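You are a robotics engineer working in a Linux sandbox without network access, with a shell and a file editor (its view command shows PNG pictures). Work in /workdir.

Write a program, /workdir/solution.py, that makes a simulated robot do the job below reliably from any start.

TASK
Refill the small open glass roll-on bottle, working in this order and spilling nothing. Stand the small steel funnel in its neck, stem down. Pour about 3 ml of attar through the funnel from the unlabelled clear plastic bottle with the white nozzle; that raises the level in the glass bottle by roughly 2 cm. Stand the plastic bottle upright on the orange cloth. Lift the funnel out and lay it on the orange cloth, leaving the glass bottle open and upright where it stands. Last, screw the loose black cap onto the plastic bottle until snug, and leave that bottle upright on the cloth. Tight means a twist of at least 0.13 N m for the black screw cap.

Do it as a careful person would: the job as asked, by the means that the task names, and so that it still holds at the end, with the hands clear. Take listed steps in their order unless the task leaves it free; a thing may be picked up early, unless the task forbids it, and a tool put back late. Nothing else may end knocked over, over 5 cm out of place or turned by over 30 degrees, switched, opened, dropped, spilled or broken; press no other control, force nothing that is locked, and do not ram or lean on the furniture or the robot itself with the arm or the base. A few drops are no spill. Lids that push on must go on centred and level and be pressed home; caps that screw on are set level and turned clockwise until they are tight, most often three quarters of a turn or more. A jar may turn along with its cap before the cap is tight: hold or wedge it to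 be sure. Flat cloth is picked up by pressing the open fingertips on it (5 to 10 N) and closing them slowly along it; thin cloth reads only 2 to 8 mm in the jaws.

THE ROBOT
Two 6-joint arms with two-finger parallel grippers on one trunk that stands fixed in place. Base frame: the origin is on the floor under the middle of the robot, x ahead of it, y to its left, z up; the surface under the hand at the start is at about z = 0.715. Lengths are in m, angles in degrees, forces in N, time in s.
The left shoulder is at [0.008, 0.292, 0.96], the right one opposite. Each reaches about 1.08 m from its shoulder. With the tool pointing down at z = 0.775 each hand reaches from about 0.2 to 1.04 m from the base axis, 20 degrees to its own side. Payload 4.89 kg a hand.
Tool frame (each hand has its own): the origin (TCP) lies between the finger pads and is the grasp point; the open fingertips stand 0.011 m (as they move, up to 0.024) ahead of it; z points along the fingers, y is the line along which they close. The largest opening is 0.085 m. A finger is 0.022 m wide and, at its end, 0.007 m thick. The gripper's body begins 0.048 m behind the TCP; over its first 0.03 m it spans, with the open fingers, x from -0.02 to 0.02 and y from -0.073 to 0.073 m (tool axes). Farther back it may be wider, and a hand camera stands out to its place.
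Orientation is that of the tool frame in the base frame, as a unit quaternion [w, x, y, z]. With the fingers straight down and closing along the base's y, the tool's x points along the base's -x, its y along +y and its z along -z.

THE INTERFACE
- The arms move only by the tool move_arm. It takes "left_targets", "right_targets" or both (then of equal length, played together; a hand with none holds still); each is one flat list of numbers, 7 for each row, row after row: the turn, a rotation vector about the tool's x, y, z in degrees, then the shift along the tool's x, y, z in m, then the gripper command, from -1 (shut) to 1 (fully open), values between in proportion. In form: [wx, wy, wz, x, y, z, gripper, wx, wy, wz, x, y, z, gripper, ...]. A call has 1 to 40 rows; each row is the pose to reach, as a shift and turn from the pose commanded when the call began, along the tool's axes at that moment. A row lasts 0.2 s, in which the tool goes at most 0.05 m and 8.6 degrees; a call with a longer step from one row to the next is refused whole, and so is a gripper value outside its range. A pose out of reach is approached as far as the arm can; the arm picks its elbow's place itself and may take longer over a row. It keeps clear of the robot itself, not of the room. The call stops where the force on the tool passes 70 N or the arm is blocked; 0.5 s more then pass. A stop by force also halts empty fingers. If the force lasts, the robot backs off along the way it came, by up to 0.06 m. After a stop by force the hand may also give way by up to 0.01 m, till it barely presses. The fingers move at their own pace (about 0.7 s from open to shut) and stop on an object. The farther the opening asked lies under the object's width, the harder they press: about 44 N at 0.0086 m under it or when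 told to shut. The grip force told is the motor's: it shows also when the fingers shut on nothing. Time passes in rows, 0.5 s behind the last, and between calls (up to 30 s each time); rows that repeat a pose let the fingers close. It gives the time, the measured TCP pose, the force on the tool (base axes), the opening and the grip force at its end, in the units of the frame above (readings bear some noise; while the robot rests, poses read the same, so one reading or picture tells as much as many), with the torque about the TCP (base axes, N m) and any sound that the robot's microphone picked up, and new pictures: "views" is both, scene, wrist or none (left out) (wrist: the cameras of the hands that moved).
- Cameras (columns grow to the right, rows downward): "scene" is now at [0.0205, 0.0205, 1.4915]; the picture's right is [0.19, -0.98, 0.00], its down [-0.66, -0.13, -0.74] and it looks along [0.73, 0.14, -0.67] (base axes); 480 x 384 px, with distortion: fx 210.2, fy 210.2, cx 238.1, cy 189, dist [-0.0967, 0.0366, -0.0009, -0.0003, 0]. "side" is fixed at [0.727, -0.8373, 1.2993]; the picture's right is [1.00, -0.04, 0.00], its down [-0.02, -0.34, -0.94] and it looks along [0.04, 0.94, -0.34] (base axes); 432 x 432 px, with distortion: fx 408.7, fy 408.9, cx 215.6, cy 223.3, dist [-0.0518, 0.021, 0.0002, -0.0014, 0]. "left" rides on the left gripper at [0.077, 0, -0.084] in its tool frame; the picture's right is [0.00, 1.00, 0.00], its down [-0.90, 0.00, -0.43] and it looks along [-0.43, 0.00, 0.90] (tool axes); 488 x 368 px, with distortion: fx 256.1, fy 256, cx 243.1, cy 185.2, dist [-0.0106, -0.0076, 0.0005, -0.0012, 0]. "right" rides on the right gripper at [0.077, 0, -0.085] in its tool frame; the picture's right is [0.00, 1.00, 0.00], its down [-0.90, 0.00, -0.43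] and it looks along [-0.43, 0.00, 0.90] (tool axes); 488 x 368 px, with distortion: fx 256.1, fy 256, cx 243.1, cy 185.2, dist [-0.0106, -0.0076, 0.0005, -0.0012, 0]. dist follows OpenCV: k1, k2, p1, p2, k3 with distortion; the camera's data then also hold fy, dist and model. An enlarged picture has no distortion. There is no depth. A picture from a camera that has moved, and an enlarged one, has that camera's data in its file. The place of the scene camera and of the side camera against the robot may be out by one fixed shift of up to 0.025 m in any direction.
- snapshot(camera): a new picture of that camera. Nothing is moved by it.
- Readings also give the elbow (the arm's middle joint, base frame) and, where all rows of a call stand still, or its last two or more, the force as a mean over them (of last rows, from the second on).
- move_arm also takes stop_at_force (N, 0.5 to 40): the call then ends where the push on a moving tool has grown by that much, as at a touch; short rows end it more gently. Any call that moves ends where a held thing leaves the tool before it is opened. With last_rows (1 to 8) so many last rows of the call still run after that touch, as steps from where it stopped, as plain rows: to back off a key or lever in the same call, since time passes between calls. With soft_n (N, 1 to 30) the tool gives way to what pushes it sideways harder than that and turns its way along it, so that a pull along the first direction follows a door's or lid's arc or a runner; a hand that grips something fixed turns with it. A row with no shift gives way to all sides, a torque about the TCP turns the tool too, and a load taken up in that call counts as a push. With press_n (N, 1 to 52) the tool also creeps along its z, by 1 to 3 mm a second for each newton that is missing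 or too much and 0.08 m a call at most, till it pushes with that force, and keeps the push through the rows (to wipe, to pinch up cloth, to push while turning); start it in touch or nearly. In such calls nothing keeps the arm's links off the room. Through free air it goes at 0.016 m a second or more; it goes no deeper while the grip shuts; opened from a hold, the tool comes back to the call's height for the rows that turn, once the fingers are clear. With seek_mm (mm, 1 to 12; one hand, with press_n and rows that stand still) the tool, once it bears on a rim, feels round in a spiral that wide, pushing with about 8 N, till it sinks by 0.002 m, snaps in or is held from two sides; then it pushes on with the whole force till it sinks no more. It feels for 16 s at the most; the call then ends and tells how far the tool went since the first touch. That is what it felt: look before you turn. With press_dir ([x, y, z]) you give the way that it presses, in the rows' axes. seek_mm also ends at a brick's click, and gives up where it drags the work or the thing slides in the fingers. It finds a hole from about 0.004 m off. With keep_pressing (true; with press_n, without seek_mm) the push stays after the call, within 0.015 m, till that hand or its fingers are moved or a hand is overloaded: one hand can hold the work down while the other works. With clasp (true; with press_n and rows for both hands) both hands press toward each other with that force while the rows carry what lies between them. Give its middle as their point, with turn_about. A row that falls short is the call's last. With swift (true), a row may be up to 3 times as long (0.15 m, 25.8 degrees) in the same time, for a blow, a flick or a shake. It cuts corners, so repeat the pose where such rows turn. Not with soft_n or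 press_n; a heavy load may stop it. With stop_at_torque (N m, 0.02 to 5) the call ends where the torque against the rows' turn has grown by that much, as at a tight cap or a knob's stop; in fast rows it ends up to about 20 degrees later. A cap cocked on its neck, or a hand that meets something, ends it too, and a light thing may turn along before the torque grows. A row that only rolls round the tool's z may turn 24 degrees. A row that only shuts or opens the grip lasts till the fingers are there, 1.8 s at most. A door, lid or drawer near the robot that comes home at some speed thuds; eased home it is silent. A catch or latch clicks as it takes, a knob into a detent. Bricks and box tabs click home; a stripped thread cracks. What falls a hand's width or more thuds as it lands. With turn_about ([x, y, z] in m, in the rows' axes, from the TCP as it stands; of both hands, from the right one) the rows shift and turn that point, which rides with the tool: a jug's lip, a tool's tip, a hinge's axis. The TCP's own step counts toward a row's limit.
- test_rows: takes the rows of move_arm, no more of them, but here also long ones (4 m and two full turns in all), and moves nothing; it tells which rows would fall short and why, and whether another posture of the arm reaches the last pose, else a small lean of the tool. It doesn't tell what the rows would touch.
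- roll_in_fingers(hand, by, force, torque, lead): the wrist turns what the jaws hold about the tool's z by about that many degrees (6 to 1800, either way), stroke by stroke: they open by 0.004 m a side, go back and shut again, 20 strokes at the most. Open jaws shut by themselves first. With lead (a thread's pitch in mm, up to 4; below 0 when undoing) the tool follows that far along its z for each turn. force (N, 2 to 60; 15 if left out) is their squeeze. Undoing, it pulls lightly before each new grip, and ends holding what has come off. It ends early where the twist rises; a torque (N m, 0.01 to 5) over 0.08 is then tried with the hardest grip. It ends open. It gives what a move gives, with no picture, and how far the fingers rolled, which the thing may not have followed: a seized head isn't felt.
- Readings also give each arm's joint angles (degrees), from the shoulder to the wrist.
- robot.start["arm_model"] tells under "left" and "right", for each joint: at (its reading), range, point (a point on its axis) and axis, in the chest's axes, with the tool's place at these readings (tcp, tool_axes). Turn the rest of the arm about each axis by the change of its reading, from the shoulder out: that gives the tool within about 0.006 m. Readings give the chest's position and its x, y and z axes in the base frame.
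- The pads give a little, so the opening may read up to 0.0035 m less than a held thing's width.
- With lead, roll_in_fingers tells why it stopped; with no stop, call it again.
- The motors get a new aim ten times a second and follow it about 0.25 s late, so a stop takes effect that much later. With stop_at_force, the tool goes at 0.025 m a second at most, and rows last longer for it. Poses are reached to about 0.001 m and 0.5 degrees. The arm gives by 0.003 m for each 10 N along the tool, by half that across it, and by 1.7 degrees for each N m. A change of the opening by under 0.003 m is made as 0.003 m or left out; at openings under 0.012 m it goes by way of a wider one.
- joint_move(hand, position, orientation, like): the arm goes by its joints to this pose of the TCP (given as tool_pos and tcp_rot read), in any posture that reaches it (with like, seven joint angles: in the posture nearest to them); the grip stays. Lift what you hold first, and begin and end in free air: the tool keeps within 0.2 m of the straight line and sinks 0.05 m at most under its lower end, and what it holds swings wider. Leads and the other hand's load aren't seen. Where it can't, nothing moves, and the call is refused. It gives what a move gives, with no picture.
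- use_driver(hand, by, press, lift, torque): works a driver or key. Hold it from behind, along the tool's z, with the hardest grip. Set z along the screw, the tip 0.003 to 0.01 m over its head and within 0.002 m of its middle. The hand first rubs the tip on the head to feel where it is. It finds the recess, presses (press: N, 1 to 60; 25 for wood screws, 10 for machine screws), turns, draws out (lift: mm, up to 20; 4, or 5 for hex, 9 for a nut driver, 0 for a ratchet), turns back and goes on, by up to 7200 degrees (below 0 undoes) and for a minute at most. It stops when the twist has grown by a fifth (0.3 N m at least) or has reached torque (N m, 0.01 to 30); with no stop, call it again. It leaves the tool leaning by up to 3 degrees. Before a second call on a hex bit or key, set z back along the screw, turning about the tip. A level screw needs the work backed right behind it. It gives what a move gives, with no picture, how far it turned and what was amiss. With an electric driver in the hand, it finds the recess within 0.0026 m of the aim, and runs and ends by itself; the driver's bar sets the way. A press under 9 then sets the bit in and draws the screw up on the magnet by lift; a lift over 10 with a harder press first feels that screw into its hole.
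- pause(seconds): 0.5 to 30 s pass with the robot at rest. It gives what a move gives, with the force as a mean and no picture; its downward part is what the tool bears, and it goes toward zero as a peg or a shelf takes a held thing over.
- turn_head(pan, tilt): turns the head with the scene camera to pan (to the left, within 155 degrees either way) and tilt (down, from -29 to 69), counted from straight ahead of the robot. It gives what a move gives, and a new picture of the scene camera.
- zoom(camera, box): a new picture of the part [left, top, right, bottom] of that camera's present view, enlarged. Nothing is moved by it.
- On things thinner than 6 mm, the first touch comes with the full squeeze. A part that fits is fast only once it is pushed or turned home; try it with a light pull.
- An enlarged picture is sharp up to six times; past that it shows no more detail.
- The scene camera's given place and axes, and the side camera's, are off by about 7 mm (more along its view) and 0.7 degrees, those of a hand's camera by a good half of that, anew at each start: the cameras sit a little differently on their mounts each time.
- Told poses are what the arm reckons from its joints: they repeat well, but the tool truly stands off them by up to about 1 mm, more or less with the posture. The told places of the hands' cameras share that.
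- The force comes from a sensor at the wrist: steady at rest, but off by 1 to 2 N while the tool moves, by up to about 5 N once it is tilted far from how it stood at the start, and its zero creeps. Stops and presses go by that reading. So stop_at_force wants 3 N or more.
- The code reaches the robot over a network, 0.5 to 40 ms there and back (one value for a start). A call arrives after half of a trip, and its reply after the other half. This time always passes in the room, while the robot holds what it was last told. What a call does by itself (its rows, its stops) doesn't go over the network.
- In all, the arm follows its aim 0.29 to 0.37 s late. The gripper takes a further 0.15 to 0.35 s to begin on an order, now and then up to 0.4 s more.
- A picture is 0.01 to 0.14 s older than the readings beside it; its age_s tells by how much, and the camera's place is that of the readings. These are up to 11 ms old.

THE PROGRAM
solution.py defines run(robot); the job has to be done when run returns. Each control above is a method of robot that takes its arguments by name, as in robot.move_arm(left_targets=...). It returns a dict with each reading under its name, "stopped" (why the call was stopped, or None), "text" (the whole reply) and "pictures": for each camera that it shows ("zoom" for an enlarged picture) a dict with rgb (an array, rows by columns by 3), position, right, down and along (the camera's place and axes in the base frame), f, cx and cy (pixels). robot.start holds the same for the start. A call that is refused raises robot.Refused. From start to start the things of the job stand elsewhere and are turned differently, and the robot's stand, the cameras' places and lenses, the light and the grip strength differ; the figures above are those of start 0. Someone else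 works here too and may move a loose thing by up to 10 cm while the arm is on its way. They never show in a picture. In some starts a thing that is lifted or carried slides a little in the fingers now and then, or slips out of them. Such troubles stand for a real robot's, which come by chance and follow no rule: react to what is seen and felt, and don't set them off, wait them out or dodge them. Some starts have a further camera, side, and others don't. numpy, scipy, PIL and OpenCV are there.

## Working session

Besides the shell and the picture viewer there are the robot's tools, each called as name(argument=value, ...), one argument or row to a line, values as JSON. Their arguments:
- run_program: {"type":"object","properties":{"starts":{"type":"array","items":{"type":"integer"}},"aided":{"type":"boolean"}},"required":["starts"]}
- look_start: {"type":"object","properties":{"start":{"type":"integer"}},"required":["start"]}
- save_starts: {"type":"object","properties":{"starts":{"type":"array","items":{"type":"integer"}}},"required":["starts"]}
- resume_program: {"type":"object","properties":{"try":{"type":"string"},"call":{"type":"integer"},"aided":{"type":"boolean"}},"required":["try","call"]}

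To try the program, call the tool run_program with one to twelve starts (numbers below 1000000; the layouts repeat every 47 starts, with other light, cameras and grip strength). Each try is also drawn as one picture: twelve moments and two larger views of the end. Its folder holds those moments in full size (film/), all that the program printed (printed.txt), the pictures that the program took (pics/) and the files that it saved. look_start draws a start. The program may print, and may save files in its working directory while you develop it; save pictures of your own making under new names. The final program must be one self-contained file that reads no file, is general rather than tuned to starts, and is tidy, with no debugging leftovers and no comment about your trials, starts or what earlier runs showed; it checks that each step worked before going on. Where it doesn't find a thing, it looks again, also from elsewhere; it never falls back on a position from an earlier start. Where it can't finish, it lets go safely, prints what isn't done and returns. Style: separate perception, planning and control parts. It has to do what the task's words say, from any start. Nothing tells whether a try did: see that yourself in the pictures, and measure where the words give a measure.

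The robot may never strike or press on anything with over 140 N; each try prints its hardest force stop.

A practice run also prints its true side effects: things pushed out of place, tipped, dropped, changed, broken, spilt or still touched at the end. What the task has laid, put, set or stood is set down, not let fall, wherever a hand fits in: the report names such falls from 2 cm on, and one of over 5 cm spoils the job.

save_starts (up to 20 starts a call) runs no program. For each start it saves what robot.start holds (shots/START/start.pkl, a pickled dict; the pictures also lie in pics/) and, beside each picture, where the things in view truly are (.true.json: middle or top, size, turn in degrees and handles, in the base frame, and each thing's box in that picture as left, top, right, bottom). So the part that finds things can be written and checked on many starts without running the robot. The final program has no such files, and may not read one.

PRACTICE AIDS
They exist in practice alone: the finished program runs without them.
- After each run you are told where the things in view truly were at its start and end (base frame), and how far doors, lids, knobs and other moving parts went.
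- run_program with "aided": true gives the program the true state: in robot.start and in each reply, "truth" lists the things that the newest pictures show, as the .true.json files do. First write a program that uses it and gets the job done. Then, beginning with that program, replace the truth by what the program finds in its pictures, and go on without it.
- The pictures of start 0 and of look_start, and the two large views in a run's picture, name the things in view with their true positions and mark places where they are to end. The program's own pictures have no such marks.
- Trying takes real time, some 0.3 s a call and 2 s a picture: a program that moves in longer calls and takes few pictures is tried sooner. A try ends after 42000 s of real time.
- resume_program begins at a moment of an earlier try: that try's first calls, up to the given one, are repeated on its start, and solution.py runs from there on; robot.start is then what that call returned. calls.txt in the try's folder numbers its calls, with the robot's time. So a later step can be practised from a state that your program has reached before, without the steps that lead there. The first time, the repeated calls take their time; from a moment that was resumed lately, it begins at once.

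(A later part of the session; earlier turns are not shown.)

```bash
cd /workdir && cp -r src bak/024pre && wc -l src/* && cat build.sh
```

```text
  145 src/a_geometry.py
  184 src/b1_views.py
  313 src/b2_shapes.py
  166 src/c1_kinematics.py
  267 src/c2_planner.py
  118 src/d_control.py
  302 src/e_bench.py
  286 src/f_job.py
 1781 total
#!/bin/bash
# ./build.sh = dev build (logging wrapper); ./build.sh final = the real thing; ./build.sh resume RUN CALL [script.py]
cd /workdir; cat src/*.py > solution.py; [ "$1" = final ] || cat parts/devwrap.py >> solution.py
if [ "$1" = resume ]; then
python - "$2" "$3" >> solution.py <<'P'
import pickle,sys,base64
S=pickle.load(open(f'runs/{sys.argv[1]}/states.pkl','rb'))[int(sys.argv[2])]
print('import base64\nRESUME = pickle.loads(base64.b64decode(%r))'%base64.b64encode(pickle.dumps(S)))
P
[ -n "$4" ] && cat "$4" >> solution.py
fi
python -c "import solution" && wc -l solution.py
```

```bash
cd /workdir && cat src/a_geometry.py src/b1_views.py
```

```text
"""Refill a roll-on bottle through a funnel, then cap the bottle that was poured from.

The parts are: geometry, perception (pictures to poses), planning (poses to safe paths),
control (paths to robot calls) and the job, which runs and checks the steps in their order.
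"""
import functools
import itertools
import math
from collections import namedtuple

import cv2
import numpy as np
from scipy.optimize import least_squares
from scipy.spatial.distance import cdist
from scipy.spatial.transform import Rotation

# ======================================================================================
# Geometry
# ======================================================================================

HANDS = ("left", "right")
UP = np.array([0.0, 0.0, 1.0])


class Trouble(Exception):
    """A step cannot go on as planned."""


def other(hand):
    return HANDS[hand == "left"]


def side_of(hand):
    return 1.0 if hand == "left" else -1.0


def norm(v):
    return math.sqrt(float(np.dot(v, v)))


def unit(v):
    return np.asarray(v, float) / norm(v)


def cross(a, b):
    return np.array([a[1] * b[2] - a[2] * b[1], a[2] * b[0] - a[0] * b[2], a[0] * b[1] - a[1] * b[0]])


def flat(v):
    return np.array([v[0], v[1], 0.0])


def spin(vector):
    """Rotation matrix of a rotation vector in radians."""
    return cv2.Rodrigues(np.array(vector, float))[0]


def turn(axis, degrees):
    return spin(unit(axis) * math.radians(degrees))


def angle_between(a, b):
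    return math.degrees(math.atan2(norm(cross(a, b)), float(np.dot(a, b))))


def swing(a, b):
    """The shortest rotation that takes direction a to direction b."""
    axis = cross(a, b)
    return turn(axis if norm(axis) > 1e-9 else across(a)[0], angle_between(a, b))


def across(axis):
    """Two unit vectors at right angles to the axis and to each other."""
    u = unit(cross(axis, (1.0, 0.0, 0.0) if abs(axis[0]) < 0.8 else (0.0, 1.0, 0.0)))
    return u, cross(unit(axis), u)


def heading(azimuth, elevation=0.0):
    a, e = math.radians(azimuth), math.radians(elevation)
    return np.array([math.cos(a) * math.cos(e), math.sin(a) * math.cos(e), math.sin(e)])


def azimuth_of(v):
    return math.degrees(math.atan2(v[1], v[0]))


def wrap(degrees):
    return (degrees + 180.0) % 360.0 - 180.0


class Pose:
    """A place p and a rotation matrix R. For a thing, p is its foot and z runs along its axis."""

    def __init__(self, p, R=np.eye(3)):
        self.p, self.R = np.array(p, float), np.array(R, float)

    def __mul__(self, inner):
        return Pose(self.at(inner.p), self.R @ inner.R)

    @property
    def z(self):
        return self.R[:, 2]

    @property
    def tilt(self):
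        return angle_between(self.z, UP)

    def inv(self):
        return Pose(-self.R.T @ self.p, self.R.T)

    def at(self, points):
        return np.asarray(points, float) @ self.R.T + self.p

    def local(self, points):
        return (np.asarray(points, float) - self.p) @ self.R

    def along(self, length):
        return self.p + length * self.z

    def shifted(self, v):
        return Pose(self.p + v, self.R)

    def raised(self, height):
        return self.shifted(height * UP)

    def turned(self, R, about):
        return Pose(about + R @ (self.p - about), R @ self.R)

    def rotvec(self):
        return Rotation.from_matrix(self.R).as_rotvec()

    def angle_to(self, goal):
        return math.degrees(math.acos(min(1.0, max(-1.0, (np.sum(self.R * goal.R) - 1) / 2))))

    def line_to(self, goal, step=0.02, degrees=6.0):
        """Evenly spaced poses from here (left out) to the goal."""
        count = max(1, math.ceil(max(norm(goal.p - self.p) / step, self.angle_to(goal) / degrees)))
        w = (self.inv() * goal).rotvec()
        return [Pose(self.p + t * (goal.p - self.p), self.R @ spin(t * w)) for t in np.arange(1, count + 1) / count]


def tool_axes(azimuth, pitch, roll=0.0):
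    """Fingers swung up from straight down by pitch; roll 0 has the camera underneath, 180 on top."""
    return turn(UP, azimuth) @ turn((0, 1, 0), -pitch) @ np.diag([-1.0, 1.0, -1.0]) @ turn(UP, roll)



# ======================================================================================
# Perception: pictures, the cloth and the hand cameras' true places
# ======================================================================================

TABLE = 0.715


def told_camera(picture):
    axes = np.column_stack([picture["right"], picture["down"], picture["along"]])
    return Pose(picture["position"], Rotation.from_matrix(axes).as_matrix())


def blur(image, sigma):
    return cv2.GaussianBlur(image, (0, 0), sigma)


def sample(image, pixels):
    pixels = np.ascontiguousarray(pixels, np.float32)
    return cv2.remap(image, pixels if pixels.ndim == 3 else pixels[None], None, cv2.INTER_LINEAR)


def gradients(image, sigma):
    smooth = blur(image, sigma)
    return cv2.Sobel(smooth, -1, 1, 0, scale=1 / 8), cv2.Sobel(smooth, -1, 0, 1, scale=1 / 8)


class View:
    """An undistorted picture, its camera, and the hands (pose and opening) that may hide things in it."""

    def __init__(self, picture, name, fix=Pose(np.zeros(3)), hands=()):
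        self.rgb = picture["rgb"].astype(np.float32)
        self.K = np.array([[picture["f"], 0, picture["cx"]], [0, picture["f"], picture["cy"]], [0, 0, 1.0]])
        self.size = np.array(self.rgb.shape[1::-1])
        self.name, self.hands = name, hands
        self.told = told_camera(picture)
        self.camera = self.told * fix
        red, green, blue = cv2.split(blur(self.rgb, 1.5))
        self.orange = (red > 1.5 * green + 8) & (red > 1.6 * blue + 8)

    def project(self, points):
        v = self.camera.local(points) @ self.K.T
        return v[..., :2] / np.maximum(v[..., 2:], 1e-3)

    def rays(self, pixels):
        """Directions in the camera's own axes."""
        return np.column_stack([pixels, np.ones(len(pixels))]) @ np.linalg.inv(self.K).T

    def shows(self, points, margin=0.0):
        pixels = self.project(points)
        return np.all((pixels > margin) & (pixels < self.size - 1 - margin), -1)

    def pixel_size(self, point):
        return norm(point - self.camera.p) / self.K[0, 0]

    def cloth(self):
        """The orange of the cloth with its dark pattern filled in."""
        reach = int(0.02 * self.K[0, 0]) | 1
        return cv2.morphologyEx(self.orange.astype(np.uint8), cv2.MORPH_CLOSE, np.ones((reach, reach), np.uint8))

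    def pattern(self):
        """The cloth's pattern at even contrast, with the cloth's mask as a second layer."""
        red, mask = self.rgb[..., 0], self.cloth().astype(np.float32)
        detail = blur(red, 0.8) - blur(red * mask, 10) / (blur(mask, 10) + 1e-3)
        return np.dstack([mask * detail / np.sqrt(blur(mask * detail ** 2, 10) + 25), mask])


def hit_plane(camera, rays, height):
    rays = rays @ camera.R.T
    return camera.p + rays * ((height - camera.p[2]) / rays[:, 2:])


def plane_grid(middle, half, spacing):
    x, y = np.meshgrid(*(np.arange(-h, h, spacing) for h in half), indexing="ij")
    return middle + np.dstack([x, y, 0 * x])


def overhead(views, grid):
    """Pictures from one standpoint, laid flat on the grid: the pattern and the cloth's mask."""
    layers = sum(sample(view.pattern(), view.project(grid)) for view in views)
    return layers[..., 0] / np.maximum(layers[..., 1], 1), np.minimum(layers[..., 1], 1)


def spot_cloth(view):
    """A first guess at the middle of the cloth's top, which lies above its hanging front in the picture."""
    count, labels, stats, _ = cv2.connectedComponentsWithStats(view.cloth())
    if count < 2:
        return None
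    rows, columns = np.nonzero(labels == 1 + np.argmax(stats[1:, cv2.CC_STAT_AREA]))
    place = hit_plane(view.camera, view.rays([[np.median(columns), np.quantile(rows, 0.25)]]), TABLE + 0.12)[0]
    return place if len(rows) * view.pixel_size(place) ** 2 > 0.02 and place[0] > 0 else None


def match_spots(first, second, grid):
    """Pairs of places on the grid, however far apart, whose surroundings look alike in two overhead pictures."""
    finder = cv2.SIFT_create(1500)
    (spots_a, looks_a), (spots_b, looks_b) = (
        finder.detectAndCompute(np.clip(128 + 50 * pattern, 0, 255).astype(np.uint8), (mask > 0.9).astype(np.uint8))
        for pattern, mask in (first, second))
    if min(len(spots_a), len(spots_b)) < 2:
        return np.zeros((0, 2, 3))
    pixels = [(spots_a[m.queryIdx].pt, spots_b[m.trainIdx].pt)
              for m, n in cv2.BFMatcher().knnMatch(looks_a, looks_b, 2) if m.distance < 0.7 * n.distance]
    pixels = np.reshape(pixels, (-1, 2, 2))
    return grid[0, 0] + np.dstack([pixels[..., 1], pixels[..., 0], 0 * pixels[..., 0]]) * (grid[1, 1] - grid[0, 0])


def match_patches(first, second, grid):
    """Pairs of nearby places on the grid where two overhead pictures show exactly the same bit of cloth."""
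    (a, mask_a), (b, mask_b) = first, second
    half, reach, pairs = 16, 5, []
    edge = half + reach
    both = cv2.blur(mask_a * mask_b, (2 * half, 2 * half)) > 0.95
    for i, j in itertools.product(range(edge, a.shape[0] - edge, 24), range(edge, a.shape[1] - edge, 24)):
        if not both[i, j]:
            continue
        fit = cv2.matchTemplate(b[i - edge:i + edge + 1, j - edge:j + edge + 1],
                                a[i - half:i + half + 1, j - half:j + half + 1], cv2.TM_CCOEFF_NORMED)
        u, v = np.unravel_index(fit.argmax(), fit.shape)
        if fit[u, v] > 0.75 and 0 < min(u, v) and max(u, v) < 2 * reach:
            shift = [k - reach + (p - q) / (2 * (p + q - 2 * fit[u, v]) - 1e-9)
                     for k, p, q in ((u, fit[u - 1, v], fit[u + 1, v]), (v, fit[u, v - 1], fit[u, v + 1]))]
            pairs.append([grid[i, j], grid[i, j] + np.append(shift, 0) * (grid[1, 1] - grid[0, 0])])
    return np.reshape(pairs, (-1, 2, 3))


def small_pose(x, shift, angle):
    return Pose(shift * x[:3], spin(angle * x[3:6]))


def calibrate(standpoints, guess):
    """Make all standpoints agree on the cloth's pattern.

    The unknowns are the cloth's height, each hand camera's seat and the arm's small error at each standpoint.
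    Corrects the views, and gives the cameras' corrections and points all over the cloth's flat top.
    """
    def fixes(x):
        return {hand: small_pose(v, 0.004, 0.007) for hand, v in zip(HANDS, x[1:13].reshape(2, 6))}

    def cameras(x):
        fix = fixes(x)
        return [views[0].told * fix[views[0].name] * small_pose(v, 0.0005, 0.001)
                for views, v in zip(standpoints, x[13:].reshape(-1, 6))]

    def places(x):
        """Where both rays of each match meet the cloth, and how far that is from their cameras."""
        poses = cameras(x)
        origins = np.array([pose.p for pose in poses])[seen_from]
        ways = np.einsum("nkij,nkj->nki", np.array([pose.R for pose in poses])[seen_from], rays)
        lengths = (guess[2] + 0.05 * x[0] - origins[..., 2:]) / ways[..., 2:]
        return origins + lengths * ways, lengths.mean(1)

    def gaps(x):
        points, lengths = places(x)
        return (points[:, 0, :2] - points[:, 1, :2]) / lengths

    def misfit(x, scale):
        r = gaps(x) / scale
        return np.append(r / np.sqrt(1 + (r ** 2).sum(1, keepdims=True)), 0.5 * x)

    x = np.zeros(13 + 6 * len(standpoints))
    for matcher, spacing, scales in ((match_spots, 0.001, (0.025, 0.008, 0.002)), (match_patches, 0.0007, (0.0008,))):
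        grid = plane_grid(guess + 0.05 * x[0] * UP, (0.2, 0.28), spacing)
        flats, poses = [overhead(views, grid) for views in standpoints], cameras(x)
        seen_from, rays = [], []
        for both in itertools.combinations(range(len(standpoints)), 2):
            pairs = matcher(flats[both[0]], flats[both[1]], grid)
            for pair in pairs[::1 + len(pairs) // 100]:
                seen_from.append(both)
                rays.append([unit(poses[k].local(point)) for k, point in zip(both, pair)])
        if len(rays) < 60:
            raise Trouble("the cloth's pattern could not be matched between the pictures")
        seen_from, rays = np.array(seen_from), np.array(rays)
        if matcher is match_spots:
            x = max((np.append(level, x[1:]) for level in np.arange(-2.0, 2.1, 0.1)),
                    key=lambda x: np.exp(-(gaps(x) ** 2).sum(1) / 0.04 ** 2).sum())
        for scale in scales:
            x = least_squares(misfit, x, args=(scale,), max_nfev=12).x
        for views, camera in zip(standpoints, cameras(x)):
            for view in views:
                view.camera = camera
    agreed = np.linalg.norm(gaps(x), axis=1) < 0.002
    return fixes(x), places(x)[0][agreed, 0]
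```

```bash
cd /workdir && cat src/b2_shapes.py
```

```text
# ======================================================================================
# Perception: finding round things by their outlines
# ======================================================================================

class Shape:
    """A solid of revolution: its profile and the circles that show on it, as (radius, height) in mm."""

    def __init__(self, name, profile, circles, redness, sure, wobble, rests):
        """Redness weighs edges in the red layer, and a score of sure tells the thing.

        It stands upright within wobble degrees, and can also rest at the other tilts given.
        """
        self.name, self.redness, self.sure, self.wobble, self.rests = name, redness, sure, wobble, rests
        profile, circles = np.array(profile) / 1000, np.array(circles) / 1000
        self.radius, self.height = profile.max(0)
        walls = []
        for low, high in zip(profile, profile[1:]):
            count = round(norm(high - low) / 0.002)
            slope = (high[0] - low[0]) / max(high[1] - low[1], 1e-4)
            walls += [(*(low + (high - low) * (k + 0.5) / count), slope) for k in range(count)]
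        self.walls = np.array(walls)
        self.rings = np.array([(r, h, angle) for r, h in circles
                               for angle in np.linspace(0, 2 * math.pi, 8 + int(r / 0.0006), endpoint=False)])
        self.discs = np.vstack([profile, self.walls[:, :2]])
        around = np.linspace(0, 2 * math.pi, 16, endpoint=False)
        self.surface = np.array([(r * math.cos(a), r * math.sin(a), h)
                                 for r, h in np.vstack([profile, self.walls[1::3, :2]]) for a in around])

    def outline(self, pose, eye):
        """Points on the edges that are seen from the eye, and the edges' directions there."""
        eye = pose.local(eye)
        r, h, slope = self.walls.T
        cosine = (r + slope * (eye[2] - h)) / (math.hypot(eye[0], eye[1]) + 1e-9)
        r, h, slope, cosine = (np.tile(v[np.abs(cosine) < 0.97], 2) for v in (r, h, slope, cosine))
        angle = math.atan2(eye[1], eye[0]) + np.repeat([1, -1], len(r) // 2) * np.arccos(cosine)
        ring_r, ring_h, ring_angle = self.rings.T
        points = np.vstack([np.column_stack([r * np.cos(angle), r * np.sin(angle), h]),
                            np.column_stack([ring_r * np.cos(ring_angle), ring_r * np.sin(ring_angle), ring_h])])
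        ways = np.vstack([np.column_stack([slope * np.cos(angle), slope * np.sin(angle), np.ones_like(h)]),
                          np.column_stack([-np.sin(ring_angle), np.cos(ring_angle), 0 * ring_h])])
        seen = ~self.hides(points, eye, -0.0004)
        return pose.at(points[seen]), ways[seen] @ pose.R.T

    def hides(self, points, eye, margin):
        """Which points lie behind the thing; all is given in its own axes."""
        part = (self.discs[:, 1] - points[:, 2:]) / (eye[2] - points[:, 2:] + 1e-9)
        cut = points[:, None, :2] + part[..., None] * (eye[:2] - points[:, None, :2])
        return ((part > 1e-4) & (part < 1) & (np.linalg.norm(cut, axis=2) < self.discs[:, 0] + margin)).any(1)

    def distance(self, points):
        """How far points in its own axes are from the thing; next to nothing inside it."""
        beside = np.maximum(np.hypot(points[:, :1], points[:, 1:2]) - self.discs[:, 0], 0)
        return np.hypot(beside, points[:, 2:] - self.discs[:, 1]).min(1)

    def rested(self, R, place):
        """The pose, turned by R, with its middle over the place and its lowest point on it."""
        lowest = (self.surface @ R[2]).min()
        return Pose(place - flat(R[:, 2]) * self.height / 2 - lowest * UP, R)


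GLASS = Shape("glass bottle", [(9, 0), (9, 51), (6.9, 55.3), (6.9, 66)],
              [(8.6, 0), (6.5, 66), (4.9, 66)], 0.1, 0.19, 0.1, ())
FUNNEL = Shape("funnel", [(3.5, 0), (3.5, 15.7), (19.2, 36), (20, 40)],
               [(3.5, 0), (19.9, 40)], 0.5, 0.27, 1.5, (68, 180))
PLASTIC = Shape("plastic bottle", [(22.4, 0), (22.4, 68), (20.5, 71.5), (11.5, 75), (11.5, 78), (11, 79), (11, 89),
                                   (10, 90), (10, 93.4), (3.6, 93.4), (2.5, 102.5)],
                [(22.3, 0), (11.3, 77.3), (9.9, 93.4), (2.5, 102.5)], 0.2, 0.18, 0.2, (90,))
CAP = Shape("cap", [(12.85, 0), (12.85, 25.7)], [(12.6, 0), (12.4, 25.7)], 1.0, 0.36, 0.2, (90,))
SHAPES = (CAP, PLASTIC, GLASS, FUNNEL)
GLASS_BORE = 0.0072
FUNNEL_SEAT = 0.049
CAP_SEAT = 0.084
# What can sit on what, and how high over its foot.
MOUNTS = {FUNNEL: (GLASS, FUNNEL_SEAT), CAP: (PLASTIC, CAP_SEAT)}


@functools.lru_cache(80)
def edge_field(view, redness, grain):
    """How clearly, and which way, edges run at each pixel (as doubled angles), with a layer of ones.

    Blue less a share of red is nearly even over the cloth's pattern, so clear things show in it.
    """
    layers = view.rgb @ np.array([[-0.2, 1], [0, 0], [1, 0]], np.float32)
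    gx, gy = gradients(layers, max(0.8, 0.6 * grain))
    power = gx ** 2 + gy ** 2
    weights = (np.array([1, redness]) / (6 * np.median(power[::5, ::5], (0, 1)) + 1e-3)).astype(np.float32)
    field = np.dstack([(gx ** 2 - gy ** 2) @ weights, 2 * gx * gy @ weights]) / (power @ weights + 1)[..., None]
    return np.dstack([blur(field, grain), np.ones(power.shape[:2], np.float32)])


def out_of_sight(points, eye, hands, things):
    """Which points the hands (pose and opening) or the things (shape to pose) hide from the eye."""
    hidden = np.zeros(len(points), bool)
    for pose, opening in hands:
        start, end = pose.local(points)[:, None], pose.local(eye)
        low, high = hand_boxes(opening)[:, :-1] if norm(end) < 0.125 else hand_boxes(opening)
        a, b = (low - start) / (end - start + 1e-9), (high - start) / (end - start + 1e-9)
        hidden |= (np.maximum(np.minimum(a, b).max(2), 0) < np.minimum(np.maximum(a, b).min(2), 1)).any(1)
    for shape, pose in things.items():
        hidden |= shape.hides(pose.local(points), pose.local(eye), 0.001)
    return hidden


def without(things, *shapes):
    return {shape: pose for shape, pose in things.items() if shape not in shapes}


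def moved(pose, pivot, step):
    """The pose after a step: a shift, then a small turn about the pivot."""
    return pose.turned(spin(step[3:]), pivot).shifted(step[:3])


class Outline:
    """A thing's outline in some views, ready to be tried at many poses near the given one.

    Each point counts for the length of edge that it has to itself in the picture.
    """

    def __init__(self, shape, pose, views, tolerance, things):
        self.pivot = pose.along(shape.height / 2)
        self.parts, self.whole, self.shown = [], 1e-9, 1e-9
        for view in views:
            size = view.pixel_size(self.pivot)
            if not view.shows(self.pivot, -0.07 / size):
                continue
            points, ways = shape.outline(pose, view.camera.p)
            pixels = view.project(points)
            along = view.project(points + 0.001 * ways) - pixels
            lengths = 1 / np.maximum(1 - cdist(pixels, pixels) * size / 0.0035, 0).sum(1)
            seen = ~out_of_sight(points, view.camera.p, view.hands, without(things, shape))
            self.whole = max(self.whole, lengths.sum())
            points, along, lengths = points[seen], along[seen], lengths[seen]
            if len(points) < 4:
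                continue
            self.shown += lengths @ view.shows(points)
            doubled = 2 * np.arctan2(along[:, 1], along[:, 0])
            lens = view.K @ view.camera.R.T
            motions = np.vstack([np.broadcast_to(np.eye(3)[:, None], (3, *points.shape)),
                                 np.cross(np.eye(3)[:, None], points - self.pivot)]) @ lens.T
            grain = 2 ** (round(2 * math.log2(max(tolerance / size, 0.7))) / 2)
            normals = -lengths[:, None] * np.column_stack([np.cos(doubled), np.sin(doubled), 0 * doubled])
            arrays = (points - view.camera.p) @ lens.T, motions.reshape(6, -1), normals.ravel(), lengths
            self.parts.append((edge_field(view, shape.redness, grain), *(v.astype(np.float32) for v in arrays)))

    def scores(self, steps):
        """For each step, how well the pictures' edges bear the outline out: 0 by chance, 1 at best."""
        total, seen = np.zeros((2, len(steps)))
        for field, points, motions, normals, lengths in self.parts:
            v = points + (steps.astype(np.float32) @ motions).reshape(len(steps), -1, 3)
            found = sample(field, v[..., :2] / np.maximum(v[..., 2:], 1e-3))
            total += found.reshape(len(steps), -1) @ normals
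            seen += found[..., 2] @ lengths
        return total / (seen + 0.3 * self.whole)


def freedoms(shape, pose, shifts, turns=(), about=None):
    """Steps of one standard deviation: shifts in m, and turns in degrees about a point (the foot if left out)."""
    arm = pose.along(shape.height / 2) - (pose.p if about is None else about)
    return np.array([np.append(v, np.zeros(3)) for v in shifts]
                    + [np.append(cross(w, arm), w) for w in np.radians(turns)])


def fit(shape, pose, views, free, things):
    """The pose, within the freedoms, that the pictures bear out best, and its score."""
    random = np.random.default_rng(0)
    pivot, sizes = pose.along(shape.height / 2), np.array([1, 1, 1] + [shape.height / 3] * 3)
    mean, spread = np.zeros(len(free)), np.eye(len(free))
    tolerance, shown = 0.003, []
    for count in [1000] * 2 + [300] * 8:
        reach = np.sqrt(np.diag(free.T @ spread @ free)) * sizes
        tolerance = max(0.0003, min(0.8 * tolerance, 0.4 * np.sort(reach)[-2]))
        outline = Outline(shape, moved(pose, pivot, mean @ free), views, tolerance, things)
        shown.append(outline.shown)
        tries = random.multivariate_normal(np.zeros(len(free)), spread, count)
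        tries[0] = 0
        merit = outline.scores(tries @ free) - 0.003 * ((mean + tries) ** 2).sum(1)
        best = tries[np.argsort(-merit)[:24]]
        weights = 0.88 ** np.arange(24)
        spread = 0.15 * spread + 1.2 * np.cov(best.T, aweights=weights)
        mean = mean + weights @ best / weights.sum()
    pose = moved(pose, pivot, mean @ free)
    return pose, support(shape, pose, views, things) * min(1.0, shown[-1] / shown[0])


def support(shape, pose, views, things):
    return Outline(shape, pose, views, 0.0006, things).scores(np.zeros((1, 6)))[0]


def likelier(near, far):
    """Of a fit near the expected pose and a wider one, the first unless the second is clearly better."""
    return far if far[1] > 1.1 * near[1] + 0.01 else near


def leaning(azimuth, tilt):
    return turn(UP, azimuth) @ turn((0, 1, 0), tilt)


def fit_resting(shape, pose, views, things, shift):
    """Fit a thing that rests on something, and may be off by about that shift."""
    turns = [shape.wobble * v for v in across(pose.z)]
    if 45 < pose.tilt < 135:
        turns = [(0, 0, 3000 * shift), unit(cross(pose.z, UP))]
    return fit(shape, pose, views, freedoms(shape, pose, np.diag([shift, shift, 0.0007]), turns), things)


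def refit_resting(shape, pose, views, things):
    return likelier(*(fit_resting(shape, pose, views, things, shift) for shift in (0.0012, 0.005)))


def fit_held(shape, pose, tool, views, things):
    """Fit a thing in the fingers, where it may have slid, or swung between the pads."""
    x, y, z = tool.R.T

    def within(slide, pivot):
        turns = [pivot * y, (0.5 + shape.wobble) * cross(y, pose.z)]
        return fit(shape, pose, views, freedoms(shape, pose, [slide * x, 0.0008 * y, slide * z], turns, tool.p), things)

    return functools.reduce(likelier, (within(0.0012, 0.8), within(0.003, 3.0), within(0.006, 8.0)))


def find(shape, places, views, things, tilts):
    """The best pose of a thing that rests near one of the places with one of the tilts, and its score."""
    cell = plane_grid(np.array([0.001, 0.001, 0.0]), (0.024, 0.024), 0.002).reshape(-1, 3)
    turns = [leaning(azimuth, tilt) for tilt in tilts for azimuth in (range(0, 360, 15) if 0 < tilt < 180 else [0])]
    peaks = []
    for place, R in itertools.product(places, turns):
        pose = shape.rested(R, place)
        scores = Outline(shape, pose, views, 0.001, things).scores(np.hstack([cell, 0 * cell]))
        peaks.append((scores.max(), pose.shifted(cell[scores.argmax()])))
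    peaks.sort(key=lambda peak: -peak[0])
    return max((fit_resting(shape, pose, views, things, 0.002) for _, pose in peaks[:3]),
               key=lambda found: found[1], default=(None, 0.0))


def displacement(view, shape, pose, point, things):
    """How far across the line of sight a point of a thing shows from where it is taken to be."""
    ray = unit(point - view.camera.p)
    aside = unit(cross(ray, pose.z))
    free = freedoms(shape, pose, [0.0013 * aside, 0.0008 * cross(ray, aside)], [(0.2 + 0.5 * shape.wobble) * ray], point)
    seen, score = fit(shape, pose, [view], free, things)
    return (seen.at(pose.local(point)) - point) * (score > 0.6 * shape.sure)


def foot_error(views, shape, pose, things):
    """The level shift that has a thing's foot just where each view shows it to the left or right."""
    sides = np.array([unit(cross(pose.p - view.camera.p, UP)) for view in views])
    seen = [side @ displacement(view, shape, pose, pose.p, things) for side, view in zip(sides, views)]
    return np.linalg.solve(sides.T @ sides + 0.05 * np.eye(3), sides.T @ seen)


def pale_spots(views, middle, half):
    """Places just over the cloth that nearly all views show paler than cloth: something lies there."""
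    grid = plane_grid(middle + 0.006 * UP, half, 0.004)
    votes, seen = np.zeros((2, *grid.shape[:2]))
    for view in views:
        if view.orange.any():
            pale = blur(view.rgb[..., 2] - 0.2 * view.rgb[..., 0], 1.5) / np.median(view.rgb[view.orange, 0])
            votes += sample((pale > np.median(pale[view.orange]) + 0.15).astype(np.float32), view.project(grid))
            seen += view.shows(grid)
    return grid[votes > 0.85 * np.maximum(seen, 2)]


def mounted(things, shape):
    base, seat = MOUNTS[shape]
    return shape in things and base in things and norm(things[shape].p - things[base].along(seat)) < 0.015


def find_all(views, middle, half, known, carried):
    """The things that rest on the cloth or on each other, and points on whatever else lies there."""
    found = dict(carried)
    cells = plane_grid(middle + (0.01, 0.01, 0), half, 0.046).reshape(-1, 3)

    def settle(shape, pose, score):
        if score >= shape.sure:
            found[shape] = pose

    def wanted():
        return [shape for shape in SHAPES if shape not in found]

    for shape in wanted():
        if shape in known:
            settle(shape, *refit_resting(shape, known[shape], views, found))
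    for shape in wanted():
        settle(shape, *find(shape, cells, views, found, (0,)))
    for shape in wanted():
        base, seat = MOUNTS.get(shape, (None, 0.0))
        if base in found:
            settle(shape, *fit_resting(shape, found[base] * Pose(seat * UP), views, found, 0.002))
    for shape in wanted():
        settle(shape, *find(shape, cells, views, found, shape.rests))
    things = {shape: fit_resting(shape, pose, views, found, 0.001)[0]
              for shape, pose in without(found, *carried).items()}
    litter = pale_spots(views, middle, np.array(half) - 0.015)
    for shape, pose in things.items():
        litter = litter[cdist(litter[:, :2], pose.at(shape.surface)[:, :2]).min(1) > 0.012]
    return things, np.vstack([litter, litter + 0.008 * UP])


def attar_level(view, glass, low, high):
    """The height of the attar's still surface between two bounds, and how clearly its edge shows."""
    levels, around = np.arange(low, high, 0.0002), np.linspace(0, 2 * math.pi, 48, endpoint=False)
    ring = np.column_stack([np.cos(around), np.sin(around), 0 * around])
    points = (glass.p + levels[:, None] * glass.z)[:, None] + GLASS_BORE * ring
    pixels = view.project(points)
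    along = view.project(points + 0.001 * np.cross(UP, ring)) - pixels
    lengths, doubled = np.linalg.norm(along, axis=2), 2 * np.arctan2(along[..., 1], along[..., 0])
    found = sample(edge_field(view, 0.2, round(0.0002 / view.pixel_size(glass.p), 1)), pixels)
    scores = -(lengths * (found[..., 0] * np.cos(doubled) + found[..., 1] * np.sin(doubled))).sum(1) / lengths.sum(1)
    top = np.flatnonzero(scores >= min(0.8 * scores.max(), scores.max()))[-1]
    best = np.argmax(np.where(np.abs(levels - levels[top]) < 0.001, scores, -1))
    return levels[best], scores[best]
```

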